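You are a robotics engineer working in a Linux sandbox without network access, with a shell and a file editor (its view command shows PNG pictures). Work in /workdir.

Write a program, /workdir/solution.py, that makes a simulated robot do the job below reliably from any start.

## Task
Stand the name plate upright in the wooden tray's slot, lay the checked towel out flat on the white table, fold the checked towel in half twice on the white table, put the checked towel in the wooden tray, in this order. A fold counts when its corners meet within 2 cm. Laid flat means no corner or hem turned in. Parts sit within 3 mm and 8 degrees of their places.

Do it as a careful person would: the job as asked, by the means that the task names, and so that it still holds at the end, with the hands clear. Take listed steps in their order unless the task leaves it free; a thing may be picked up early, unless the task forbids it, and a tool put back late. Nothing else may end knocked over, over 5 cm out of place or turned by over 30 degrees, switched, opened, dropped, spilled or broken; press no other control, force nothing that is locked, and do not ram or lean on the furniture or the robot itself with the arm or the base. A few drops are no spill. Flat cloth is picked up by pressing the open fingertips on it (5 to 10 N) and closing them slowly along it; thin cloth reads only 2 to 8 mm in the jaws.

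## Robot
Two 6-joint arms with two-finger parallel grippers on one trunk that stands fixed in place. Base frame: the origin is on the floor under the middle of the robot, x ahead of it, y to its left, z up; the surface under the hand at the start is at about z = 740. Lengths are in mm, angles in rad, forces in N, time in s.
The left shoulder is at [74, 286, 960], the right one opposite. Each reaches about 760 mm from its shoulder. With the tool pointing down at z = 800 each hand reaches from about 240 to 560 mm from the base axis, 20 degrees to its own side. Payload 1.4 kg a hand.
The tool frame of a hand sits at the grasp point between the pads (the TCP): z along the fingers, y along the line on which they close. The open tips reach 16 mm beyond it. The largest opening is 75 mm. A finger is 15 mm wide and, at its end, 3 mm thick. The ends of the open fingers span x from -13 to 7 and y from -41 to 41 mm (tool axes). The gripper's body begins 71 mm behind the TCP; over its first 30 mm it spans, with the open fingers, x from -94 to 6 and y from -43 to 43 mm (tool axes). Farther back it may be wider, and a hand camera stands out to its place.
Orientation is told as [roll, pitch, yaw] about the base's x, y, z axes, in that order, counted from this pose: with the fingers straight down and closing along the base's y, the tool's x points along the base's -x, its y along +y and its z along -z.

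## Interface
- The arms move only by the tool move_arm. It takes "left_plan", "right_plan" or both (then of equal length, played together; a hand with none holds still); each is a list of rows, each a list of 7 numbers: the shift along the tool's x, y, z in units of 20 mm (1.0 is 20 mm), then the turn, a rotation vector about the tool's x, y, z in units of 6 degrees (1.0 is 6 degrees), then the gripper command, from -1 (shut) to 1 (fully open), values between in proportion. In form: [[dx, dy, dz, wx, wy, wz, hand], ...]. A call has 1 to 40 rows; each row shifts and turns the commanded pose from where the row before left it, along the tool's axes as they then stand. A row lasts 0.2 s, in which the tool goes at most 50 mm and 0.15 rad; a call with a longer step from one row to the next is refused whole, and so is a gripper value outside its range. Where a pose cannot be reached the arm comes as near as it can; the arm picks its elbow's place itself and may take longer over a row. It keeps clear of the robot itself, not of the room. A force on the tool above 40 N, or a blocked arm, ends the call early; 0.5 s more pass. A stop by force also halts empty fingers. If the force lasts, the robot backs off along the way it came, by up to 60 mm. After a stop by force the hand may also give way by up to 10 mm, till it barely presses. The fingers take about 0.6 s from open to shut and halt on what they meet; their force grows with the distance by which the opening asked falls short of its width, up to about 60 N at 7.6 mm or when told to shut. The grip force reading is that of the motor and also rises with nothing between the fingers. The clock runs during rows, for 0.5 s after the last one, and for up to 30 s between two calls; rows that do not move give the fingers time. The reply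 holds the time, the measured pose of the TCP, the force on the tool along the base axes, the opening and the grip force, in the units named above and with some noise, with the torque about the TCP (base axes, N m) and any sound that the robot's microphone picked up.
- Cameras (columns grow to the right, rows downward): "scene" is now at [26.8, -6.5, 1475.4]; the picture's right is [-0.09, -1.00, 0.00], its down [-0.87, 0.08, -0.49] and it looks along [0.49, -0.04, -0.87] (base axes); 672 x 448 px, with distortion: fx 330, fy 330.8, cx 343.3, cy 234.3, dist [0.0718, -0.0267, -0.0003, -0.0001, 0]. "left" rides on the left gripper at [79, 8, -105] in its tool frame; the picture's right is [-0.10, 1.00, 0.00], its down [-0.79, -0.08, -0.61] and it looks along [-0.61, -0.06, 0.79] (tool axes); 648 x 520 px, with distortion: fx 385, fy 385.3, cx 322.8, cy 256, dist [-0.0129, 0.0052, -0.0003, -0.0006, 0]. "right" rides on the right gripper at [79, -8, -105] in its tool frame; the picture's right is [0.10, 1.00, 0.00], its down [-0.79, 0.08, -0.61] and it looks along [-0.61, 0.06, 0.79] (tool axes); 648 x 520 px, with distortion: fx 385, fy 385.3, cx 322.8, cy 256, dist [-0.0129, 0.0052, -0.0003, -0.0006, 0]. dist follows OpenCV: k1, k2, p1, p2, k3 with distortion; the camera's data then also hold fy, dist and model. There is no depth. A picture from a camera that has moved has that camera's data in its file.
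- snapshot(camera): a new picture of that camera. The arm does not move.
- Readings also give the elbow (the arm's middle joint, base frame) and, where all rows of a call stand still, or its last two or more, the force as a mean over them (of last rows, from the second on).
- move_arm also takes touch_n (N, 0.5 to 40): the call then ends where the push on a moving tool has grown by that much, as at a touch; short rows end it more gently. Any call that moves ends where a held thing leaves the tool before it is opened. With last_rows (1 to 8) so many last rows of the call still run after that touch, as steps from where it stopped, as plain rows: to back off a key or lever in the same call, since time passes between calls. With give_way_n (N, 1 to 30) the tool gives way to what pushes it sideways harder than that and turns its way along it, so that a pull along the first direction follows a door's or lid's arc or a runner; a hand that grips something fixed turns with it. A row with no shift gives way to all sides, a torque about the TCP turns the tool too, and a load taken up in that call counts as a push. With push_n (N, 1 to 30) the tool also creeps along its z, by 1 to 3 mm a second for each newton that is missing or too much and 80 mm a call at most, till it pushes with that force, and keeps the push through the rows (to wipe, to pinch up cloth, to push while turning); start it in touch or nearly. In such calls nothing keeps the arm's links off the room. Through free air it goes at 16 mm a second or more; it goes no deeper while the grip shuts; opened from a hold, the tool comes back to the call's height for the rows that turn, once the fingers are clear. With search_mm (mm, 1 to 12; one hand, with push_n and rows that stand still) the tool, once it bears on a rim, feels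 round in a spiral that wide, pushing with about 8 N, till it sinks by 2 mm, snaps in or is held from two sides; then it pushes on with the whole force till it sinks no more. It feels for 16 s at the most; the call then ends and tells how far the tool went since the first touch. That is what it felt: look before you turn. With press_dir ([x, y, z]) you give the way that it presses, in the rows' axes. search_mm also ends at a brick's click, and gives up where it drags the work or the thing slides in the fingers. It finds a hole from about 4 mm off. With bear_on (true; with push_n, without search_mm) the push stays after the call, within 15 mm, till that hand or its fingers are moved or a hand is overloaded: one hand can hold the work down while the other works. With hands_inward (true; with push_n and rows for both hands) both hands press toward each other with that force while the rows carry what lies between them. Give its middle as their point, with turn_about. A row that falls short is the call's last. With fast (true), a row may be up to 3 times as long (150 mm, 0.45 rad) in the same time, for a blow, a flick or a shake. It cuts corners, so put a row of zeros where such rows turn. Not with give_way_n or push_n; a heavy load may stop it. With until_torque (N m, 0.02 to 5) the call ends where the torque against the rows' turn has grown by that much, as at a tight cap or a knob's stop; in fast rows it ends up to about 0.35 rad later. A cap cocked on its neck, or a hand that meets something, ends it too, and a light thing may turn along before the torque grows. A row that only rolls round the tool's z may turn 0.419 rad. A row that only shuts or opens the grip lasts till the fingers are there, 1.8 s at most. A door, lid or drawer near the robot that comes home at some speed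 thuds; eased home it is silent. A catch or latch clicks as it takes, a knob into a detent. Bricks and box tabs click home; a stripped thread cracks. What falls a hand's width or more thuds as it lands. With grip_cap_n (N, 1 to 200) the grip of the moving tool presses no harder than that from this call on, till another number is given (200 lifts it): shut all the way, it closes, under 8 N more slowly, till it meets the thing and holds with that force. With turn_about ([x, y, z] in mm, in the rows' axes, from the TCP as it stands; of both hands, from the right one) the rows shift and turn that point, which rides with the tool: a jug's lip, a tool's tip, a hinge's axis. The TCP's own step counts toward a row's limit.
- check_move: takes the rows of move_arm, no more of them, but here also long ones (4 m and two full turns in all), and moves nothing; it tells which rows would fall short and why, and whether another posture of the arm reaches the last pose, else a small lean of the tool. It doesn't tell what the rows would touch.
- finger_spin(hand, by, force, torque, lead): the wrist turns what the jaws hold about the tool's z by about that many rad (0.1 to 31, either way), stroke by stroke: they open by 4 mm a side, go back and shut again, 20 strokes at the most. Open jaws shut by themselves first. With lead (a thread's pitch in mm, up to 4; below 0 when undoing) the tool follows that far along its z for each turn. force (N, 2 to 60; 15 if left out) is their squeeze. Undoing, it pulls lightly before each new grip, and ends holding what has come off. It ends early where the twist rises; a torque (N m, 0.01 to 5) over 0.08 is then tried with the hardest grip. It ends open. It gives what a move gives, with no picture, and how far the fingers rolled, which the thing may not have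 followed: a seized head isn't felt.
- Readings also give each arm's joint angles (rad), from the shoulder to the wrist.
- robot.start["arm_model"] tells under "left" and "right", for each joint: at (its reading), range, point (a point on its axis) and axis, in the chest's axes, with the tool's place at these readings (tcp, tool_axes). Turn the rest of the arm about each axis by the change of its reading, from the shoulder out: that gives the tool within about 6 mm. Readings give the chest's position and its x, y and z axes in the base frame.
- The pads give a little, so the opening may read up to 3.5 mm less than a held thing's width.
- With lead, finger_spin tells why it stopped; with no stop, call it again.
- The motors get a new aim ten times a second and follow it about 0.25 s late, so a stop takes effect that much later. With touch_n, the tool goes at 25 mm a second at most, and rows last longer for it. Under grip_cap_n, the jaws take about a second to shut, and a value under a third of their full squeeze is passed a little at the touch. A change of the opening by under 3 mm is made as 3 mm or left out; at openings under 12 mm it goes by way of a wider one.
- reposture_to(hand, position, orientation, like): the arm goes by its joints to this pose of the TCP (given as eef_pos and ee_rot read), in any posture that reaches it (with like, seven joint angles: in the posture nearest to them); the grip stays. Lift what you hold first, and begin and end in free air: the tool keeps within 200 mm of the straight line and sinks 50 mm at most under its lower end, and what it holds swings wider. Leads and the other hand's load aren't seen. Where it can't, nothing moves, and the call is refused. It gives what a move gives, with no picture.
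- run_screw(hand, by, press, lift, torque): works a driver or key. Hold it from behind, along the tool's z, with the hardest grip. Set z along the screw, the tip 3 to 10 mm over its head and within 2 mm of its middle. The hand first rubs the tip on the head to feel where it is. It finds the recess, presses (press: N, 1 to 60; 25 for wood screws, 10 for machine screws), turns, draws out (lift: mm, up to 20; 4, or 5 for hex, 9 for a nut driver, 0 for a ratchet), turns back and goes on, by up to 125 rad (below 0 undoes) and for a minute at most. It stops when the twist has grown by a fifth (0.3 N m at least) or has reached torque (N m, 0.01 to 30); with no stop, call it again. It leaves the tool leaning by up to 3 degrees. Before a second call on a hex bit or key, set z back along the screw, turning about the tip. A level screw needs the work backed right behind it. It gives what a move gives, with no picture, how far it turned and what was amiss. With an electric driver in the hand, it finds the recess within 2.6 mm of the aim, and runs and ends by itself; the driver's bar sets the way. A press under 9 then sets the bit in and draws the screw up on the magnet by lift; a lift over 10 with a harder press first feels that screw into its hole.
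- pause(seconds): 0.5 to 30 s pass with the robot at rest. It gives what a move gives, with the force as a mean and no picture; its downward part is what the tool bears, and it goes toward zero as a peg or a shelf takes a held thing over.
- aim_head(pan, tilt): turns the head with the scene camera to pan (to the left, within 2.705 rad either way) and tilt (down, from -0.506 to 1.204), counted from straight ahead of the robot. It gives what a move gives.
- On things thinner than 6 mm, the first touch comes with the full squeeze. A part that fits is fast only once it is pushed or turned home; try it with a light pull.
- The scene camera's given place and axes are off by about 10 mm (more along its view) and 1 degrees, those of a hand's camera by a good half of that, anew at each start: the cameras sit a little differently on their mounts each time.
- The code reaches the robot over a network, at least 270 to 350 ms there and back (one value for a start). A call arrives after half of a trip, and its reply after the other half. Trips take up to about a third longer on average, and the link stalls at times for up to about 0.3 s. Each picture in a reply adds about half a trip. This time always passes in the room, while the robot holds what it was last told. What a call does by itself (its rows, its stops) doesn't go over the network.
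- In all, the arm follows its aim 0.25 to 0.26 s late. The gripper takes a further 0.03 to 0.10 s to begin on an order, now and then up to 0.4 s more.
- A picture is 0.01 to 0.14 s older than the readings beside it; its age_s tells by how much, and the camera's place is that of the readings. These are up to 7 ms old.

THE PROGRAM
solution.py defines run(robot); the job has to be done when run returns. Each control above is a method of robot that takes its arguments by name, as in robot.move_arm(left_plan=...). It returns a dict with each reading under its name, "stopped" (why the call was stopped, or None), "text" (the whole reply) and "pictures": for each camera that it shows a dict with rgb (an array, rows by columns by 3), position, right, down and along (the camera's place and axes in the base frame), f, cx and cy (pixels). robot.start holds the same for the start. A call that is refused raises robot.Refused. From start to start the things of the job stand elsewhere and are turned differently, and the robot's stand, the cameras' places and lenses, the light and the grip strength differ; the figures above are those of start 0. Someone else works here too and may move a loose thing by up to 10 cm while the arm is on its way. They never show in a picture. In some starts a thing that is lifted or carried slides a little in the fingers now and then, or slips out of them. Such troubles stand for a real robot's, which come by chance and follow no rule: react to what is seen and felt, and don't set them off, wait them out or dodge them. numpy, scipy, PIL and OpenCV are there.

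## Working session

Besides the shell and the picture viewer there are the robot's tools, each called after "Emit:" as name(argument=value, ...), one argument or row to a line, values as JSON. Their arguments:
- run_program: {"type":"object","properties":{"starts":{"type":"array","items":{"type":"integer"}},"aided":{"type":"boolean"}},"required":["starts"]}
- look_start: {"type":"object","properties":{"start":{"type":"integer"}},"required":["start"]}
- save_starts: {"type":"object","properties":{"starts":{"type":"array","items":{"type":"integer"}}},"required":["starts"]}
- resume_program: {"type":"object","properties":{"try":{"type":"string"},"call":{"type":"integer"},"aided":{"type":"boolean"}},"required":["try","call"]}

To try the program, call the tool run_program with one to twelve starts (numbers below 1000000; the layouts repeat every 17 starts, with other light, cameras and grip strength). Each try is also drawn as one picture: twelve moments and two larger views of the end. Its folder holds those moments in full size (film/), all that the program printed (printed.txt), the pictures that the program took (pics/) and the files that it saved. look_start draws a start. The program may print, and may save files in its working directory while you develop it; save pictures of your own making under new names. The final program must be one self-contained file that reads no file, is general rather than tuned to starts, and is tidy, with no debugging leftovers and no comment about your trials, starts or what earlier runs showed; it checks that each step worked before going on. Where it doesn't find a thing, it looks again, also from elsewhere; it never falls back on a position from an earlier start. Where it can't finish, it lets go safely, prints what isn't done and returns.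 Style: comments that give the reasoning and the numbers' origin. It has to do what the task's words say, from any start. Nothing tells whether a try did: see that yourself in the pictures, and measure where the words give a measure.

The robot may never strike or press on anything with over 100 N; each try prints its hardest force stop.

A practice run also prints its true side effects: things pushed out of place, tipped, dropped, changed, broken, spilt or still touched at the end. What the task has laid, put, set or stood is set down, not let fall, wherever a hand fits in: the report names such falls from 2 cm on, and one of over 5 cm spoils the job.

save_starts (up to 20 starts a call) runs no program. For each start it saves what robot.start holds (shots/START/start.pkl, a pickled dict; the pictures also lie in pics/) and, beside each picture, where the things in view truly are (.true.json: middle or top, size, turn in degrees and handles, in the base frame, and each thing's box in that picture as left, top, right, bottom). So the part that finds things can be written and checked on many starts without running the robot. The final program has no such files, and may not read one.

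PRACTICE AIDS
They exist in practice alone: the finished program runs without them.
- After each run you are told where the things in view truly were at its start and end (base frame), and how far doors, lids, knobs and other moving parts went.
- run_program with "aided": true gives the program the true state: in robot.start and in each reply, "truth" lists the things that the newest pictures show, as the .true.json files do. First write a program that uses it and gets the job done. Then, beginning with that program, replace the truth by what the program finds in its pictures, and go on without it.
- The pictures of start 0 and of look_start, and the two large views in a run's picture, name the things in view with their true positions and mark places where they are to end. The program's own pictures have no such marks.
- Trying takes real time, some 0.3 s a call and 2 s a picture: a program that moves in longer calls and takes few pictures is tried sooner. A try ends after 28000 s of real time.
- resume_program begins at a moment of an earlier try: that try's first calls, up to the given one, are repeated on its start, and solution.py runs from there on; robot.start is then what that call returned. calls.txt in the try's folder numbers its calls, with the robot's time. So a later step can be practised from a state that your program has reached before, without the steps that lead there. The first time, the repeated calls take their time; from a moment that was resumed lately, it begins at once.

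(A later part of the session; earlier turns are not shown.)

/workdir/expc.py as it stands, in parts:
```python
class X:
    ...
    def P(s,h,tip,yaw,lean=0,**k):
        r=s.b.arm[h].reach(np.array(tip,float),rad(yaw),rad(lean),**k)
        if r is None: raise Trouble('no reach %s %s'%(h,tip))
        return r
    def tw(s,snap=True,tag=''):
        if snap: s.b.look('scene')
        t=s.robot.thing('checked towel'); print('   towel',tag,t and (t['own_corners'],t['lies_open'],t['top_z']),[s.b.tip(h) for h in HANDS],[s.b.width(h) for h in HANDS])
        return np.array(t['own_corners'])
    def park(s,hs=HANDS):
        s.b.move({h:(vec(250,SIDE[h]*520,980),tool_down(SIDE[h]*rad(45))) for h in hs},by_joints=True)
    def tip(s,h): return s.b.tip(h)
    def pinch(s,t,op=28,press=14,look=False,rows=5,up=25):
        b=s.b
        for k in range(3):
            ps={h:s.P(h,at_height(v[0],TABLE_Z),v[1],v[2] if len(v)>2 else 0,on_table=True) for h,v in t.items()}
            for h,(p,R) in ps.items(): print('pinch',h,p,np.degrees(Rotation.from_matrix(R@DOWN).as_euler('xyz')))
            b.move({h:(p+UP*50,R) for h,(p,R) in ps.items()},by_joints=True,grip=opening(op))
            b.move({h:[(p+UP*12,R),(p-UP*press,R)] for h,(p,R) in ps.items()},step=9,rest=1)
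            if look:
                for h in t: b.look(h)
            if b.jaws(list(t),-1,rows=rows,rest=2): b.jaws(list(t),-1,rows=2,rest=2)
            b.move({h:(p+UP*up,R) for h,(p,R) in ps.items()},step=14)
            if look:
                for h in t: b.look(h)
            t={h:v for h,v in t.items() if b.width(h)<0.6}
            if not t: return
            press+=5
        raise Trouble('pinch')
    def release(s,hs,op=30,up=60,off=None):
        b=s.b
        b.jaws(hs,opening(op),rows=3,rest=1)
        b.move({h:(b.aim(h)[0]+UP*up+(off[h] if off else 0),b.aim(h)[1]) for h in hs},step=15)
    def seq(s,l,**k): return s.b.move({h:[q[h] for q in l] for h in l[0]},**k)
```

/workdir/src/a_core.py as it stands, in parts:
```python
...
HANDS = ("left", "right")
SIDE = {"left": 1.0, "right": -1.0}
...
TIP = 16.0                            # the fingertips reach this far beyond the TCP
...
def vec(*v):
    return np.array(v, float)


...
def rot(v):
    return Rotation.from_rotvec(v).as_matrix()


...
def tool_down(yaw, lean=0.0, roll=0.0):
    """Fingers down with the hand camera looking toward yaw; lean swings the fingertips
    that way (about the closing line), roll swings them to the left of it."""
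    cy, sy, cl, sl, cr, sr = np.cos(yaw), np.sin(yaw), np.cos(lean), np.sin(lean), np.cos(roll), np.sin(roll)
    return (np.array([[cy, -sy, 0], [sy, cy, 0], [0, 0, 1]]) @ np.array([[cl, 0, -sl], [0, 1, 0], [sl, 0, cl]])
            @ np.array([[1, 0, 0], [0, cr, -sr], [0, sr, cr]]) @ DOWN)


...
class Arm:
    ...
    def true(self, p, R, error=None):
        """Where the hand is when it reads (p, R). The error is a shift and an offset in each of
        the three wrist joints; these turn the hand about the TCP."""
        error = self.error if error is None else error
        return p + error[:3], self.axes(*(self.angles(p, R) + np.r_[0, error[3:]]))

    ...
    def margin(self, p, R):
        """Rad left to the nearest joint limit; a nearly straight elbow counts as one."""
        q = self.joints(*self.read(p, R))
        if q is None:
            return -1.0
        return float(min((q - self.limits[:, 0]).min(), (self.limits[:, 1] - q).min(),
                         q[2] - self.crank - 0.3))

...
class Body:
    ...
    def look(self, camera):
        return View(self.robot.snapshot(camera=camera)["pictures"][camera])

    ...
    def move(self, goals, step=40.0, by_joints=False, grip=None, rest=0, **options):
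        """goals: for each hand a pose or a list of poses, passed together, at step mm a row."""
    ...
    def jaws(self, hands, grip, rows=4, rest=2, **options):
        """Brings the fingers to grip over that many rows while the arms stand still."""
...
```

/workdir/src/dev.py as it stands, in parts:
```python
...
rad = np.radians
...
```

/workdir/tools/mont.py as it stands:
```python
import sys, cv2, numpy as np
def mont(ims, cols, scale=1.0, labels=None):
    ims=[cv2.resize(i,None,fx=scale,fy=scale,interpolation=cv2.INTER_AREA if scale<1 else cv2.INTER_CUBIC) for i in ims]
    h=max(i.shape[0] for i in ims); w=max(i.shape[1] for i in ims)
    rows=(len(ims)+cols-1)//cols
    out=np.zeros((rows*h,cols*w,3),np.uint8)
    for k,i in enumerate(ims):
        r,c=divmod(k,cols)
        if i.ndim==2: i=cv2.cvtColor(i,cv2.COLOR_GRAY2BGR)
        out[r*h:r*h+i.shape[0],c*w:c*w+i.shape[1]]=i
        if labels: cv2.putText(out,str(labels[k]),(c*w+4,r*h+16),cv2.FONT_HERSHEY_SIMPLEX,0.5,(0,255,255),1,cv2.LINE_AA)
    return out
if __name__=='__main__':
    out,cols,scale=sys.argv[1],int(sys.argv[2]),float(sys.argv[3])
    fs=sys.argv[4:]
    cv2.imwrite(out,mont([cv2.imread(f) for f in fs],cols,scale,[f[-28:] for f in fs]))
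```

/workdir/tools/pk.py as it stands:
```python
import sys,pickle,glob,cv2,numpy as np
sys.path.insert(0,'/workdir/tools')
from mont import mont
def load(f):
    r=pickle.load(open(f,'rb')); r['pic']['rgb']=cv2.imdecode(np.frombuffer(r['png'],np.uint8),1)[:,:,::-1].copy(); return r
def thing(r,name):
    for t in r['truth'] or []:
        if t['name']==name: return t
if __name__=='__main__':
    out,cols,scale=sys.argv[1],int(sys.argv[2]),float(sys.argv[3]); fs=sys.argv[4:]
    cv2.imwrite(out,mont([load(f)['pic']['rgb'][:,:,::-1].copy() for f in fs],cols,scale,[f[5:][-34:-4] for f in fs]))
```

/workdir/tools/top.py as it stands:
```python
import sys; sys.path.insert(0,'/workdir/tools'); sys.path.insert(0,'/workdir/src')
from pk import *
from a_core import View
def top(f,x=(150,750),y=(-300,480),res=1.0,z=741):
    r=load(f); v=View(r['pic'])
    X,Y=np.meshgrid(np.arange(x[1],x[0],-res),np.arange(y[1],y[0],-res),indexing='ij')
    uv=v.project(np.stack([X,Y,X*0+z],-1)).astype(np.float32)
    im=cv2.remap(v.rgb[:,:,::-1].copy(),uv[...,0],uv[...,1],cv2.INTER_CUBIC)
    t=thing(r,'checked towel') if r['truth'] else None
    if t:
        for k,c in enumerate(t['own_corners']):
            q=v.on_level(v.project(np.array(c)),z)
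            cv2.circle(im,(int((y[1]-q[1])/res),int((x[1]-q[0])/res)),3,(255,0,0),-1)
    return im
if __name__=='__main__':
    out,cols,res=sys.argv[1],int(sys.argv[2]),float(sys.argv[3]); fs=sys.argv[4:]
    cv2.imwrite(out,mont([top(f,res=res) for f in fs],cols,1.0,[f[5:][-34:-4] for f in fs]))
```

```bash
cd /workdir && head -12 runs/013_start0/printed.txt | cut -c1-250; python tools/pk.py tmp/a.png 4 0.7 runs/013_start0/s*.pkl
```

```text
right 502 -132 press 5 op 28 rows 5 yaw -45 | w 0.0 F [ 0.4 -0.4  2. ] [1.7 0.3 2. ] [ 505.3 -131.2  743.1] [ 504.9 -130.2  742.9] None
right 502 -132 press 10 op 28 rows 5 yaw -45 | w 0.0 F [-0.4  0.2  3.4] [0.6 0.3 3. ] [ 504.8 -131.   742.8] [ 504.7 -130.7  742.7] None
right 502 -132 press 15 op 28 rows 5 yaw -45 | w 0.0 F [-0.4 -1.1  4.1] [ 1.5 -0.2  5.2] [ 505.2 -131.6  742.5] [ 506.1 -130.7  742.5] None
right 502 -132 press 20 op 28 rows 5 yaw -45 | w 0.0 F [-1.1 -0.2  6.3] [-2.2  0.   5.8] [ 505.4 -130.6  742.2] [ 505.3 -130.   742.2] None
right 502 -132 press 28 op 28 rows 5 yaw -45 | w 0.0 F [-2.8 -1.5  7.6] [-0.7 -1.2  8.3] [ 505.3 -130.4  741.5] [ 509.  -127.5  741.7] None
right 400 -110 press 5 op 28 rows 5 yaw 0 | w 0.0 F [-0.1 -0.6  1.8] [-0.6 -0.6  2.2] [ 402.5 -110.4  742.2] [ 402.1 -110.8  742. ] None
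right 400 -110 press 10 op 28 rows 5 yaw 0 | w 1.1 F [0.1 0.9 3.5] [-0.4 -1.6  4. ] [ 402.8 -110.5  741.9] [ 402.6 -110.5  741.9] None
right 505 -30 press 5 op 28 rows 5 yaw 80 | w 0.0 F [ 1.6  1.4 -0.9] [ 0.9 -0.1 -0.4] [485.5 -47.3 761.1] [484.  -48.4 760.2] None
right 505 -30 press 10 op 28 rows 5 yaw 80 | w 0.0 F [0.9 0.3 0. ] [ 1.5  1.  -0.3] [486.8 -45.4 761.7] [486.  -46.1 758.7] None
right 505 -30 press 15 op 28 rows 5 yaw 80 | w 0.0 F [-0.5 -0.4  0.4] [0.2 0.  0.1] [487.4 -45.3 761.8] [487.5 -44.6 761. ] None
right 505 -30 press 20 op 28 rows 5 yaw 80 | w 0.0 F [-2.6 -0.9 -0.3] [ 0.7  0.7 -0.8] [487.8 -44.5 758.4] [487.4 -43.5 756.8] None
right 505 -30 press 28 op 28 rows 5 yaw 80 | w 0.0 F [-0.9 -0.2 -0.2] [1.  0.3 0.1] [488.6 -42.9 759.1] [486.6 -44.  754.1] None
```

View /workdir/tmp/a.png

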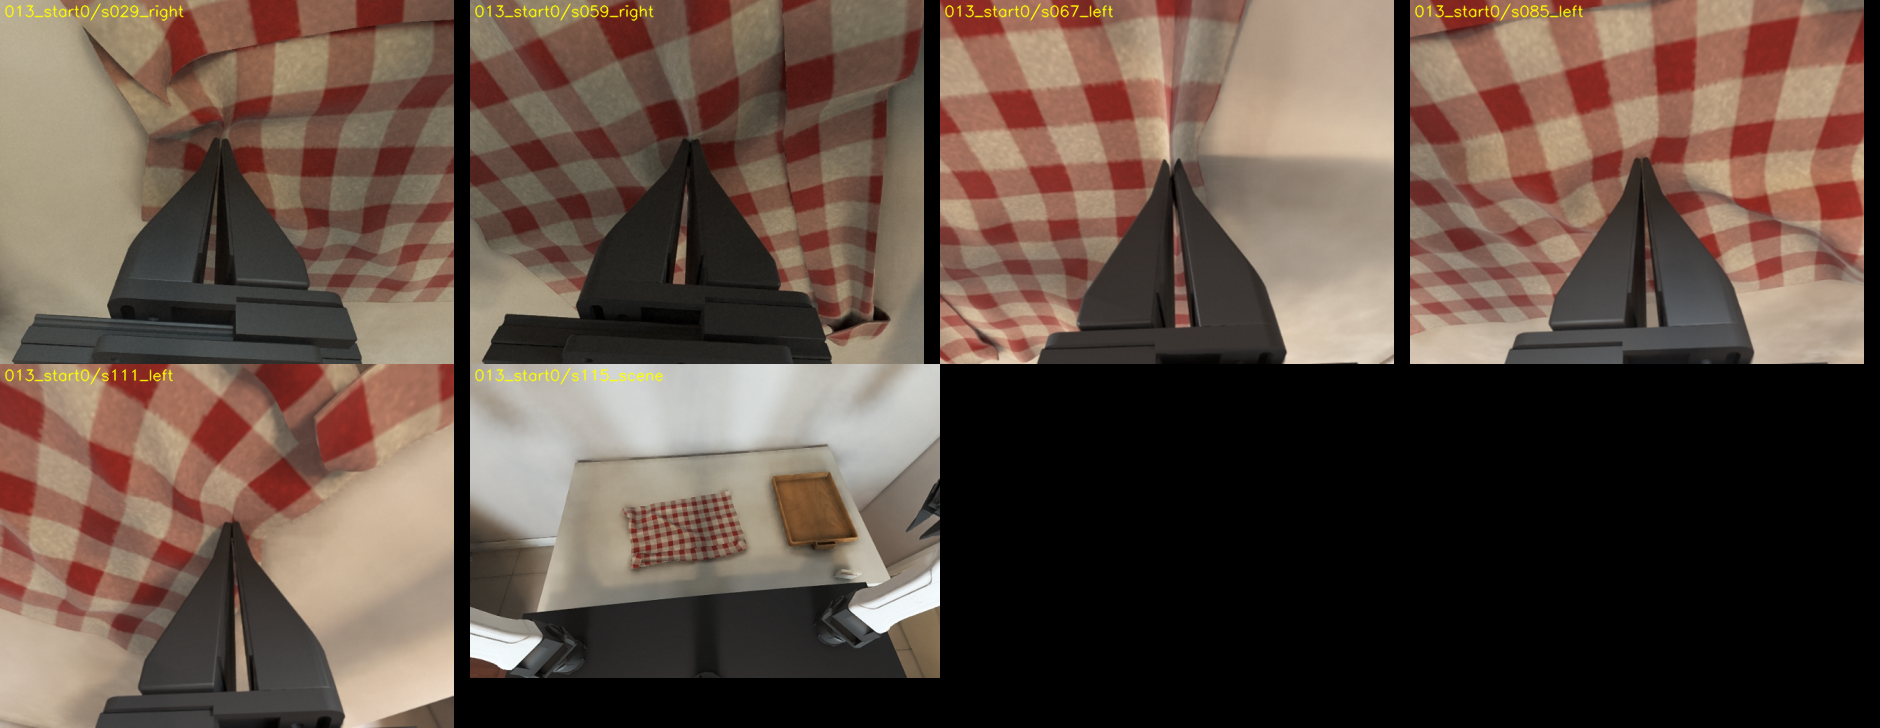

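```bash
cd /workdir
sed -i 's/def pinch(s,t,op=28,press=14/def pinch(s,t,op=44,press=16/' expc.py
cat > exp.py <<'E'
def run(robot):
    x=X(robot); b=x.b; x.robot.v=False
    x.robot.aim_head(pan=0.0,tilt=1.05)
    x.pinch({'left':((497,228),45),'right':((500,-130),-45)},look=True)
    def two(xx,z,lean,w=340,yaw=45):
        return {'left':x.P('left',(xx,50+w/2,z),yaw,lean),'right':x.P('right',(xx,50-w/2,z),-yaw,lean)}
    x.seq([two(480,850,0),two(400,1000,0),two(330,1090,0)],step=30,rest=3)
    x.tw()
    for q in [two(270,1090,0),two(290,1030,0),two(380,950,0),two(460,870,0),two(520,800,0),two(550,765,0),two(565,750,0)]:
        b.move(q,step=25); x.tw(False)
    x.tw()
    x.release(HANDS,op=44)
    for h in HANDS: b.look(h)
    x.park(); x.tw()
E
cat src/a_core.py src/dev.py expc.py exp.py > solution.py; python - <<'E'
import pickle,json,glob
for i in range(17):
    t=json.load(open(glob.glob(f'/workdir/shots/{i}/pics/*scene*.true.json')[0]))
    t=t['things'] if isinstance(t,dict) and 'things' in t else t
    for q in t:
        if q['name']=='white table': print(i,q['top'][0]-295,q['top'][1]-253,end=' | ')
E
```

```text
0 185.0 -308.0 | 1 285.0 -308.0 | 2 185.0 -308.0 | 3 135.0 -308.0 | 4 185.0 -158.0 | 5 185.0 -308.0 | 6 185.0 -258.0 | 7 285.0 -158.0 | 8 235.0 -358.0 | 9 235.0 -258.0 | 10 135.0 -158.0 | 11 135.0 -158.0 | 12 185.0 -258.0 | 13 185.0 -158.0 | 14 285.0 -208.0 | 15 185.0 -208.0 | 16 185.0 -308.0 | 
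```

Emit:
resume_program(
  try="runs/008_start0",
  call=48,
  aided=true,
)

```text
start 0: the program ran to its end; ended at 152 s after 25 calls; force stops 0; side effects: none; picture: runs/014_start0/film.png
truly, at the start (base frame, mm): name plate middle [210.0, -448.0, 768.0], turned -102.0 degrees; checked towel middle [447.0, 238.0, 759.0], its own corners [[408.0, 245.0, 741.0], [339.0, 164.0, 770.0], [445.0, 144.0, 741.0], [608.0, 287.0, 741.0]], 30% lying open; white table top [480.0, -55.0, 740.0], turned -90.0 degrees; linen tray top [470.0, -420.0, 746.0], turned -90.0 degrees; wooden tray middle [461.0, -420.0, 755.0], turned -90.0 degrees
truly, at the end (base frame, mm): name plate middle [210.0, -448.0, 768.0], turned -102.0 degrees; checked towel middle [441.0, 51.0, 744.0], its own corners [[315.0, -167.0, 741.0], [584.0, -149.0, 752.0], [576.0, 266.0, 741.0], [306.0, 226.0, 741.0]], 84% lying open; white table top [480.0, -55.0, 740.0], turned -90.0 degrees; linen tray top [470.0, -420.0, 746.0], turned -90.0 degrees; wooden tray middle [461.0, -420.0, 755.0], turned -90.0 degrees
pinch left [497. 228. 756.] [ 0.  0. 45.]
pinch right [ 500. -130.  756.] [  0.   0. -45.]
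   towel  ([[317.0, -149.0, 830.0], [345.0, -140.0, 1098.0], [354.0, 244.0, 1073.0], [328.0, 228.0, 817.0]], 0.19, 1101.0) [array([ 335.2,  223.4, 1090.2]), array([ 329. , -121.6, 1091.3])] [1.9, 2.3]
   towel  ([[243.0, -153.0, 830.0], [291.0, -137.0, 1100.0], [294.0, 242.0, 1076.0], [242.0, 222.0, 814.0]], 0.21, 1100.0) [array([ 275.5,  221.1, 1091.3]), array([ 272.7, -121.4, 1091.6])] [1.9, 2.3]
   towel  ([[303.0, -152.0, 776.0], [309.0, -139.0, 1036.0], [307.0, 243.0, 1012.0], [301.0, 214.0, 763.0]], 0.18, 1044.0) [array([ 292.9,  221.9, 1032.4]), array([ 291.2, -121.9, 1034.6])] [1.9, 2.3]
   towel  ([[322.0, -164.0, 741.0], [398.0, -134.0, 956.0], [390.0, 247.0, 927.0], [292.0, 215.0, 741.0]], 0.33, 963.0) [array([380.9, 221.7, 949.8]), array([ 380. , -118.2,  952.7])] [1.9, 2.3]
   towel  ([[318.0, -168.0, 741.0], [476.0, -134.0, 877.0], [469.0, 246.0, 848.0], [292.0, 218.0, 741.0]], 0.54, 884.0) [array([459.9, 221.1, 870.6]), array([ 458.7, -119.1,  873.7])] [1.9, 2.3]
   towel  ([[318.0, -168.0, 741.0], [538.0, -132.0, 810.0], [530.0, 247.0, 780.0], [292.0, 218.0, 741.0]], 0.72, 817.0) [array([521.2, 221. , 801.9]), array([ 521.4, -116.6,  806.6])] [1.9, 2.3]
   towel  ([[318.0, -168.0, 741.0], [560.0, -135.0, 775.0], [562.0, 251.0, 748.0], [295.0, 221.0, 741.0]], 0.78, 782.0) [array([550.6, 224. , 769.5]), array([ 550.8, -119.2,  770. ])] [1.9, 2.3]
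   towel  ([[317.0, -168.0, 741.0], [577.0, -137.0, 762.0], [574.0, 258.0, 741.0], [307.0, 226.0, 742.0]], 0.81, 773.0) [array([564.7, 222.9, 752.1]), array([ 567.1, -120.7,  755.7])] [1.9, 2.3]
   towel  ([[317.0, -168.0, 741.0], [577.0, -137.0, 762.0], [575.0, 258.0, 741.0], [308.0, 226.0, 742.0]], 0.81, 773.0) [array([564.7, 222.9, 752.1]), array([ 567.1, -120.7,  755.7])] [1.9, 2.3]
   towel  ([[315.0, -167.0, 741.0], [584.0, -149.0, 752.0], [576.0, 266.0, 741.0], [306.0, 226.0, 741.0]], 0.84, 768.0) [array([253.8, 521.7, 964.5]), array([ 252.6, -520.6,  965.6])] [43.7, 44.5]
```

```bash
cd /workdir && python tools/pk.py tmp/a.png 4 0.7 runs/014_start0/s*.pkl;  python tools/top.py tmp/b.png 1 1.0 runs/014_start0/s025*.pkl
```

```text
(no output)
```

View /workdir/tmp/a.png

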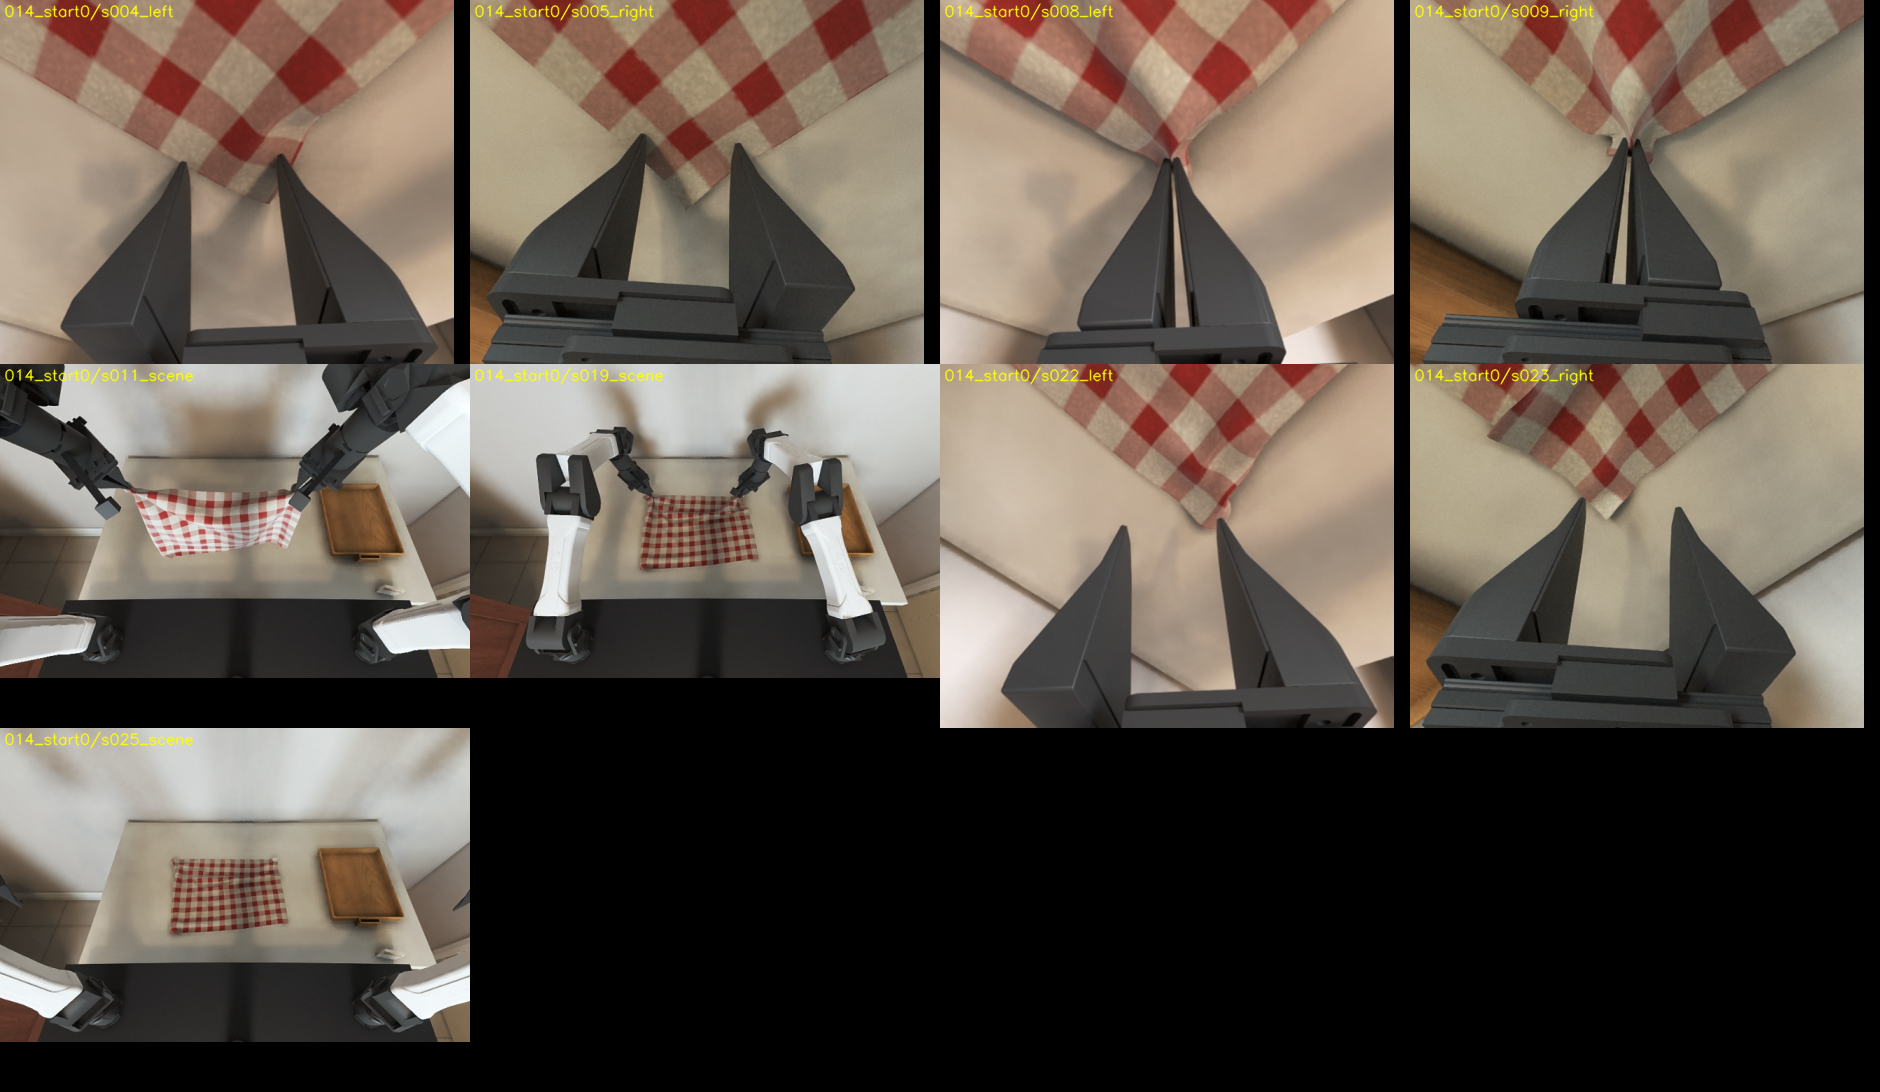

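View /workdir/tmp/b.png

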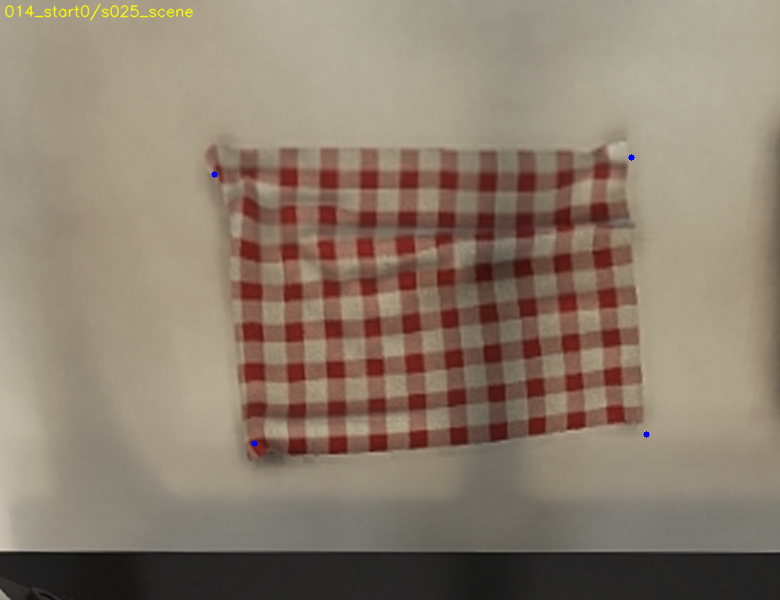

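```bash
cd /workdir && tail -3 runs/014_start0/calls.txt; cat > exp.py <<'E'
def run(robot):
    x=X(robot); b=x.b; x.robot.v=False
    x.pinch({'left':((314,208),-45),'right':((336,-145),45)},look=True)
    def two(xx,z,lean,w=355,yaw=35):
        return {'left':x.P('left',(xx,50+w/2,z),-yaw,lean),'right':x.P('right',(xx,50-w/2,z),yaw,lean)}
    x.seq([two(360,850,10),two(480,1020,35),two(620,1100,55),two(700,1080,60)],step=35,rest=3)
    x.tw()
    for q in [two(690,1040,55),two(610,960,45),two(520,870,30),two(440,800,20),two(370,770,10),two(320,755,0)]:
        b.move(q,step=25); x.tw(False)
    x.tw()
    b.move(two(315,738,0),step=10)
    x.release(HANDS,op=50)
    for h in HANDS: b.look(h)
    x.park(); x.tw()
E
cat src/a_core.py src/dev.py expc.py exp.py > solution.py
```

```text
71 147.1 s snapshot
72 151.5 s move_arm
73 151.9 s snapshot
```

Emit:
resume_program(
  try="runs/014_start0",
  call=72,
  aided=true,
)

```text
start 0: the program ran to its end; ended at 192 s after 25 calls; force stops 0; side effects: none; picture: runs/015_start0/film.png
truly, at the start (base frame, mm): name plate middle [210.0, -448.0, 768.0], turned -102.0 degrees; checked towel middle [447.0, 238.0, 759.0], its own corners [[408.0, 245.0, 741.0], [339.0, 164.0, 770.0], [445.0, 144.0, 741.0], [608.0, 287.0, 741.0]], 30% lying open; white table top [480.0, -55.0, 740.0], turned -90.0 degrees; linen tray top [470.0, -420.0, 746.0], turned -90.0 degrees; wooden tray middle [461.0, -420.0, 755.0], turned -90.0 degrees
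truly, at the end (base frame, mm): name plate middle [210.0, -448.0, 768.0], turned -102.0 degrees; checked towel middle [448.0, 72.0, 742.0], its own corners [[315.0, -155.0, 741.0], [620.0, -122.0, 755.0], [582.0, 248.0, 742.0], [302.0, 252.0, 743.0]], 89% lying open; white table top [480.0, -55.0, 740.0], turned -90.0 degrees; linen tray top [470.0, -420.0, 746.0], turned -90.0 degrees; wooden tray middle [461.0, -420.0, 755.0], turned -90.0 degrees
pinch left [314. 208. 756.] [  0.   0. -45.]
pinch right [ 336. -145.  756.] [ 0.  0. 45.]
   towel  ([[686.0, -122.0, 1052.0], [747.0, -115.0, 828.0], [716.0, 191.0, 852.0], [697.0, 211.0, 1067.0]], 0.14, 1112.0) [array([ 693.6,  216.5, 1080.2]), array([ 692.9, -115.7, 1078.2])] [3.0, 2.3]
   towel  ([[678.0, -124.0, 1019.0], [721.0, -118.0, 788.0], [685.0, 196.0, 809.0], [687.0, 213.0, 1025.0]], 0.1, 1071.0) [array([ 685. ,  218.2, 1039.6]), array([ 687.3, -116. , 1042.2])] [3.0, 2.3]
   towel  ([[595.0, -132.0, 940.0], [691.0, -121.0, 756.0], [607.0, 211.0, 746.0], [607.0, 217.0, 940.0]], 0.21, 984.0) [array([607.7, 219.1, 957.3]), array([ 608.5, -118.1,  957.4])] [3.0, 2.3]
   towel  ([[505.0, -138.0, 858.0], [689.0, -122.0, 755.0], [598.0, 222.0, 743.0], [514.0, 220.0, 850.0]], 0.46, 889.0) [array([518.7, 220. , 867.8]), array([ 520.3, -120.2,  869.4])] [3.0, 2.3]
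   towel  ([[425.0, -139.0, 791.0], [688.0, -123.0, 755.0], [598.0, 222.0, 743.0], [435.0, 222.0, 782.0]], 0.68, 818.0) [array([440.9, 220. , 800. ]), array([ 441.2, -119.5,  797.7])] [3.0, 2.3]
   towel  ([[357.0, -139.0, 766.0], [662.0, -124.0, 755.0], [608.0, 235.0, 748.0], [366.0, 223.0, 751.0]], 0.8, 782.0) [array([374.1, 220. , 769.5]), array([ 374.6, -120. ,  768.7])] [3.0, 2.3]
   towel  ([[312.0, -140.0, 755.0], [617.0, -125.0, 755.0], [585.0, 248.0, 741.0], [316.0, 234.0, 741.0]], 0.82, 767.0) [array([325.9, 219.1, 755. ]), array([ 326.8, -119.7,  753.1])] [3.0, 2.3]
   towel  ([[312.0, -140.0, 755.0], [617.0, -125.0, 755.0], [585.0, 248.0, 741.0], [316.0, 234.0, 741.0]], 0.82, 766.0) [array([325.9, 219.1, 755. ]), array([ 326.8, -119.7,  753.1])] [3.0, 2.3]
   towel  ([[315.0, -155.0, 741.0], [620.0, -122.0, 755.0], [582.0, 248.0, 742.0], [302.0, 252.0, 743.0]], 0.89, 755.0) [array([251.1, 520.6, 962.3]), array([ 249.5, -521.7,  965.8])] [49.8, 50.2]
```

```bash
cd /workdir && cat > tools/last.sh <<'E'
#!/bin/bash
# montage of the newest run's pictures, scene pictures also as top views
d=$(ls -d runs/* | tail -1)
python - "$d" "${1:-4}" "${2:-0.7}" <<'P'
import sys,glob; sys.path.insert(0,'/workdir/tools')
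from top import *
d=sys.argv[1]; fs=sorted(glob.glob(d+'/s*.pkl'))
ims=[load(f)['pic']['rgb'][:,:,::-1].copy() for f in fs]; lab=[f[5:-4] for f in fs]
sc=[f for f in fs if 'scene' in f]
ims.append(top(sc[-1],x=(200,720),y=(-280,368))); lab.append('top')
cv2.imwrite('/workdir/tmp/a.png',mont(ims,int(sys.argv[2]),float(sys.argv[3]),lab))
P
tail -1 $d/calls.txt
E
chmod +x tools/last.sh; tools/last.sh
```

```text
97 191.3 s snapshot
```

View /workdir/tmp/a.png

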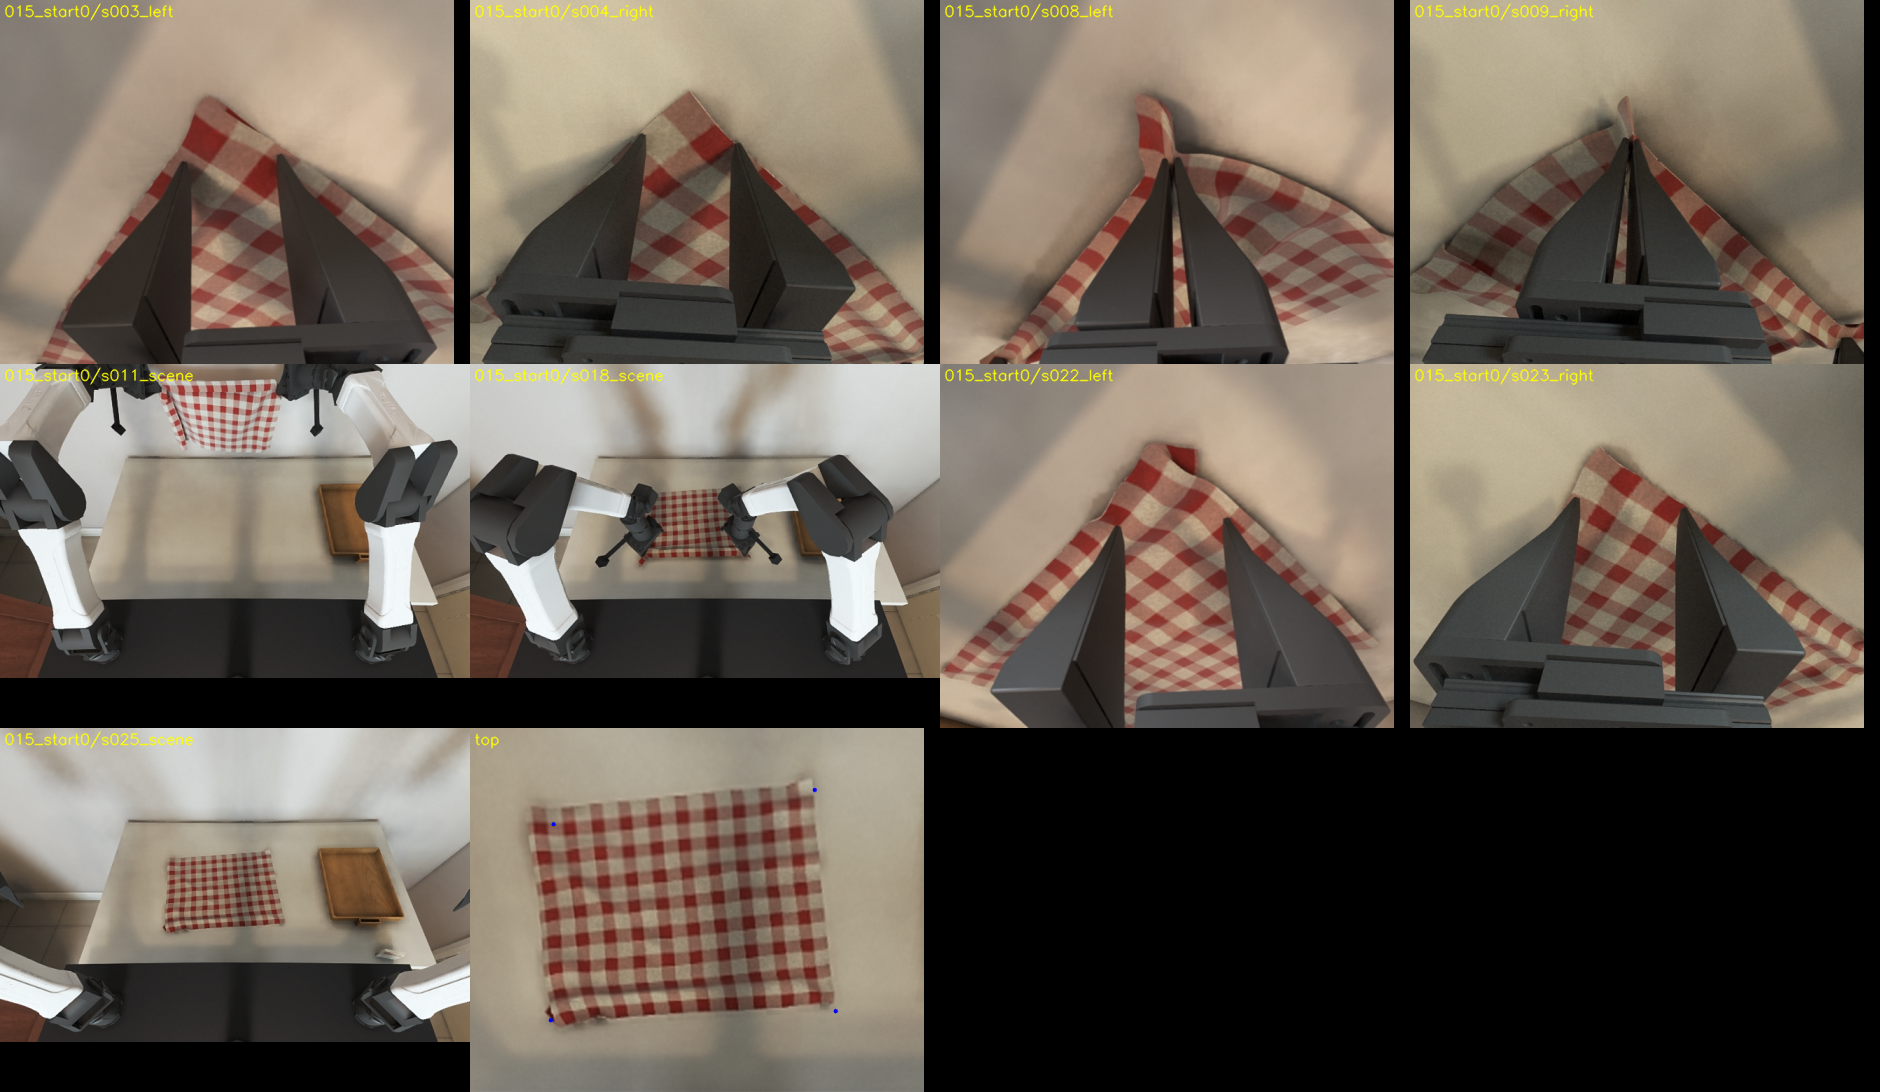

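```bash
cd /workdir && cat > exp.py <<'E'
def run(robot):
    x=X(robot); b=x.b; x.robot.v=False
    b.jaws(HANDS,1.0,rows=1)
    for l,r in [(((610,275,790),45,25),((630,-130,790),-45,25)),(((570,240,790),20,30),((590,-100,790),-20,30)),(((330,230,790),-45,0),((340,-130,790),45,0)),(((320,260,790),60,20),((330,-170,790),-60,20))]:
        b.move({'left':x.P('left',*l),'right':x.P('right',*r)},by_joints=True)
        for h in HANDS: b.look(h)
    x.park(); x.tw()
E
cat src/a_core.py src/dev.py expc.py exp.py > solution.py
```

```text
(no output)
```

Emit:
resume_program(
  try="runs/015_start0",
  call=96,
  aided=true,
)

```text
start 0: the program ran to its end; ended at 213 s after 15 calls; force stops 0; side effects: none; picture: runs/016_start0/film.png
truly, at the start (base frame, mm): name plate middle [210.0, -448.0, 768.0], turned -102.0 degrees; checked towel middle [447.0, 238.0, 759.0], its own corners [[408.0, 245.0, 741.0], [339.0, 164.0, 770.0], [445.0, 144.0, 741.0], [608.0, 287.0, 741.0]], 30% lying open; white table top [480.0, -55.0, 740.0], turned -90.0 degrees; linen tray top [470.0, -420.0, 746.0], turned -90.0 degrees; wooden tray middle [461.0, -420.0, 755.0], turned -90.0 degrees
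truly, at the end (base frame, mm): name plate middle [210.0, -448.0, 768.0], turned -102.0 degrees; checked towel middle [448.0, 72.0, 742.0], its own corners [[315.0, -155.0, 741.0], [620.0, -122.0, 755.0], [582.0, 248.0, 742.0], [302.0, 252.0, 743.0]], 89% lying open; white table top [480.0, -55.0, 740.0], turned -90.0 degrees; linen tray top [470.0, -420.0, 746.0], turned -90.0 degrees; wooden tray middle [461.0, -420.0, 755.0], turned -90.0 degrees
   towel  ([[315.0, -155.0, 741.0], [620.0, -122.0, 755.0], [582.0, 248.0, 742.0], [302.0, 252.0, 743.0]], 0.89, 755.0) [array([247.7, 518.2, 965.4]), array([ 252. , -517.9,  965.1])] [74.9, 74.9]
```

```bash
cd /workdir && tools/last.sh 4 0.75; python - <<'E'
import sys; sys.path.insert(0,'/workdir/tools')
from top import *
a=load('runs/015_start0/s011_scene.pkl')['pic']['rgb'][0:150,200:430,::-1]
b=load('runs/014_start0/s011_scene.pkl')['pic']['rgb'][150:300,180:440,::-1]
cv2.imwrite('tmp/b.png',mont([a.copy(),b.copy()],2,3.5))
E
```

```text
111 213.1 s snapshot
```

View /workdir/tmp/a.png

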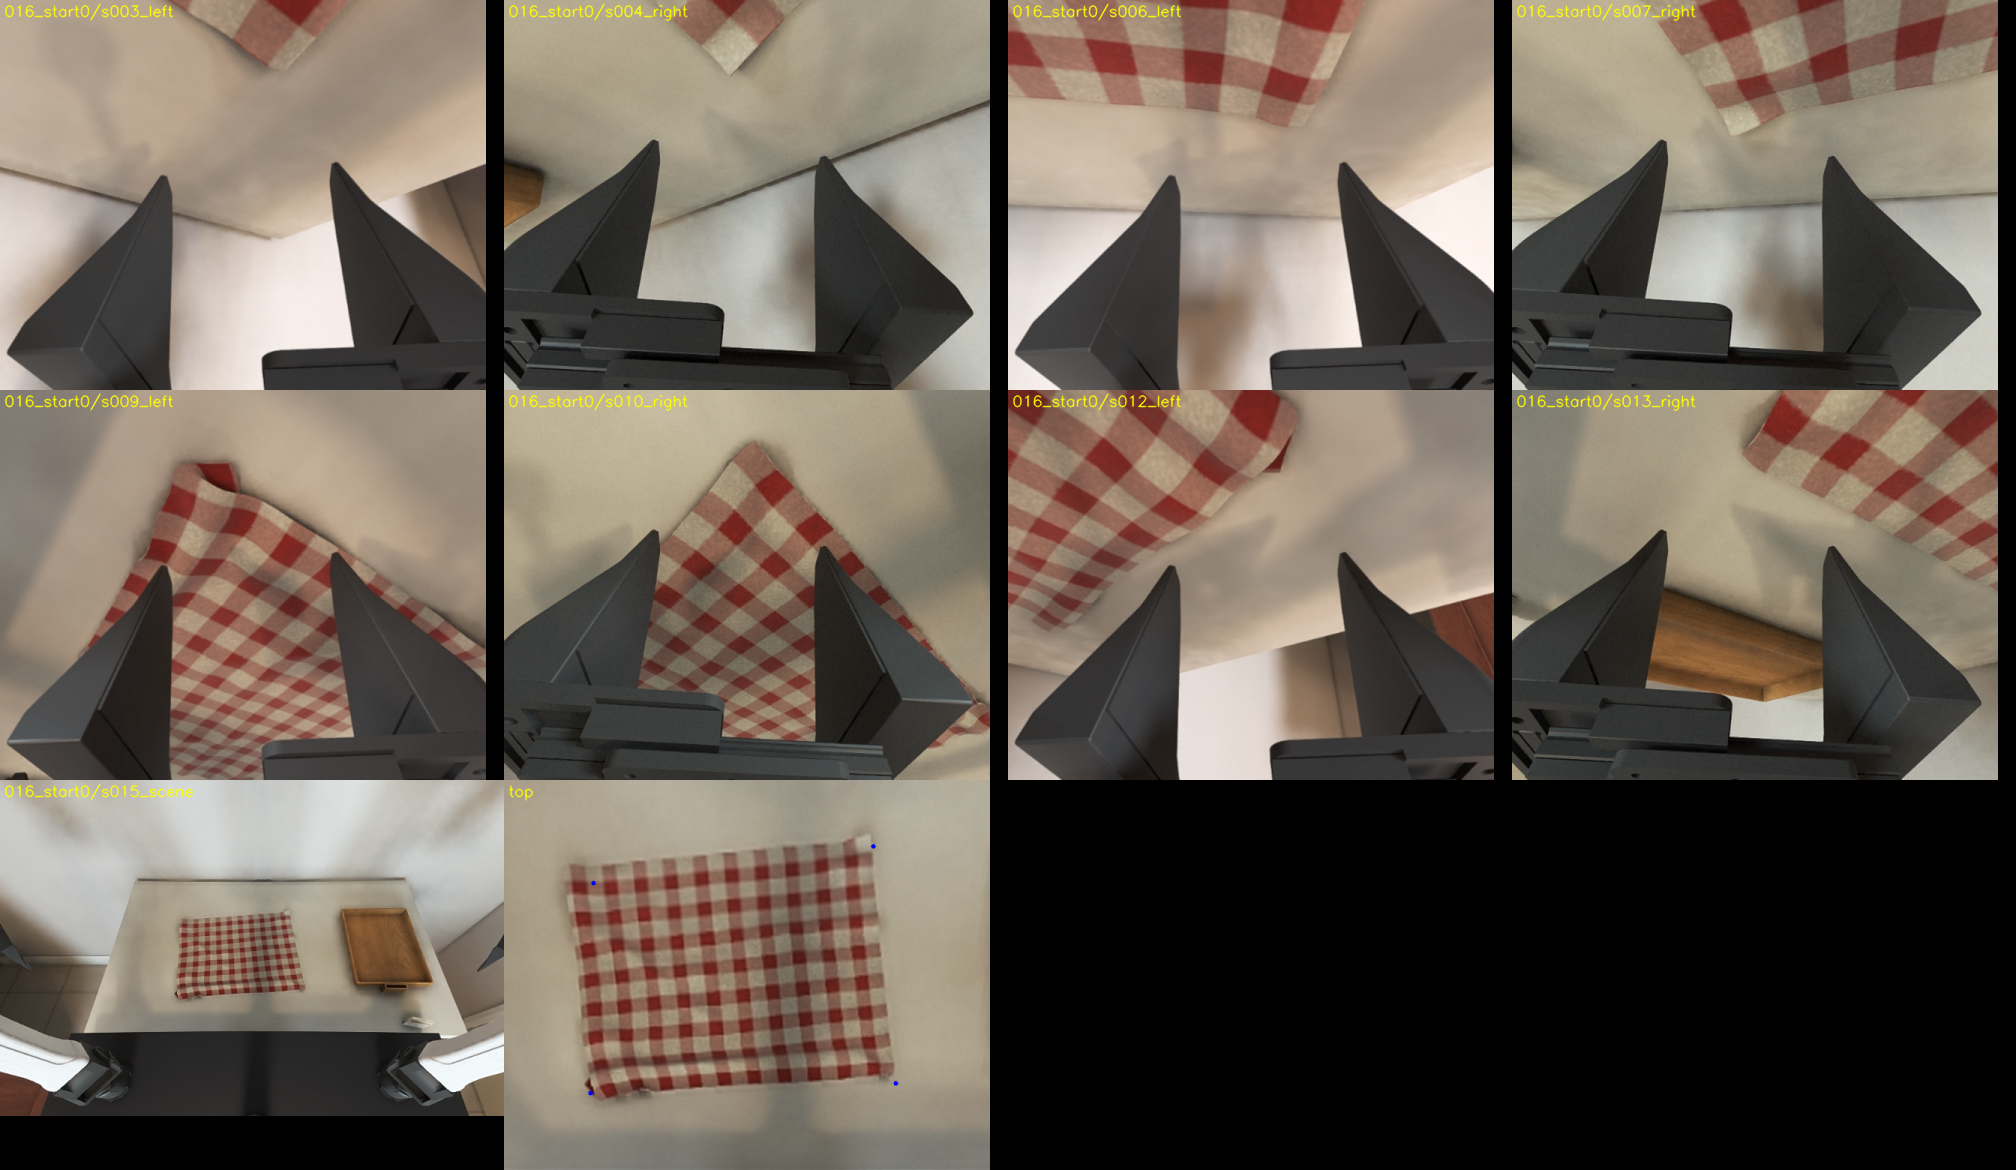

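View /workdir/tmp/b.png

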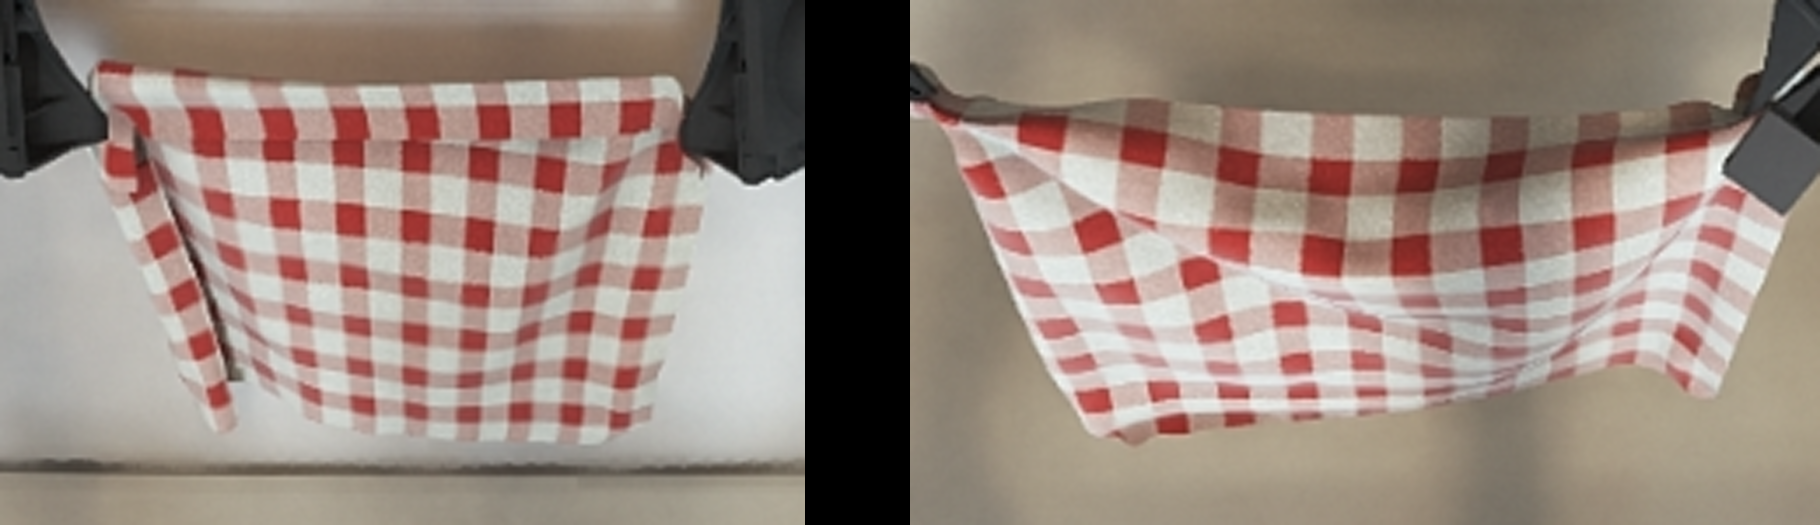

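```bash
cd /workdir && cat > exp.py <<'E'
def run(robot):
    x=X(robot); b=x.b; x.robot.v=False
    x.pinch({'left':((316,240),-85),'right':((342,-141),95)},look=True)
    def two(xx,z,lean,w=384,yaw=90):
        o={}
        for h in HANDS:
            s=SIDE[h]; R=rot(vec(0,-rad(lean),0))@tool_down(-s*rad(yaw)); p=vec(xx,50+s*w/2,z)-TIP*R[:,2]
            o[h]=(p,R)
            if b.arm[h].margin(p,R)<0.05: print('margin',h,xx,z,lean,b.arm[h].margin(p,R))
        return o
    x.seq([two(360,850,5),two(480,1020,30),two(620,1100,55),two(700,1090,60)],step=35,rest=3)
    x.tw()
    for h in HANDS: b.look(h)
    for q in [two(690,1040,55),two(610,960,45),two(520,870,25),two(440,800,10),two(370,770,0),two(320,755,0)]:
        b.move(q,step=25); x.tw(False)
    x.tw()
    b.move(two(315,732,0),step=10)
    x.release(HANDS,op=50)
    for h in HANDS: b.look(h)
    x.park(); x.tw()
E
cat src/a_core.py src/dev.py expc.py exp.py > solution.py
```

```text
(no output)
```

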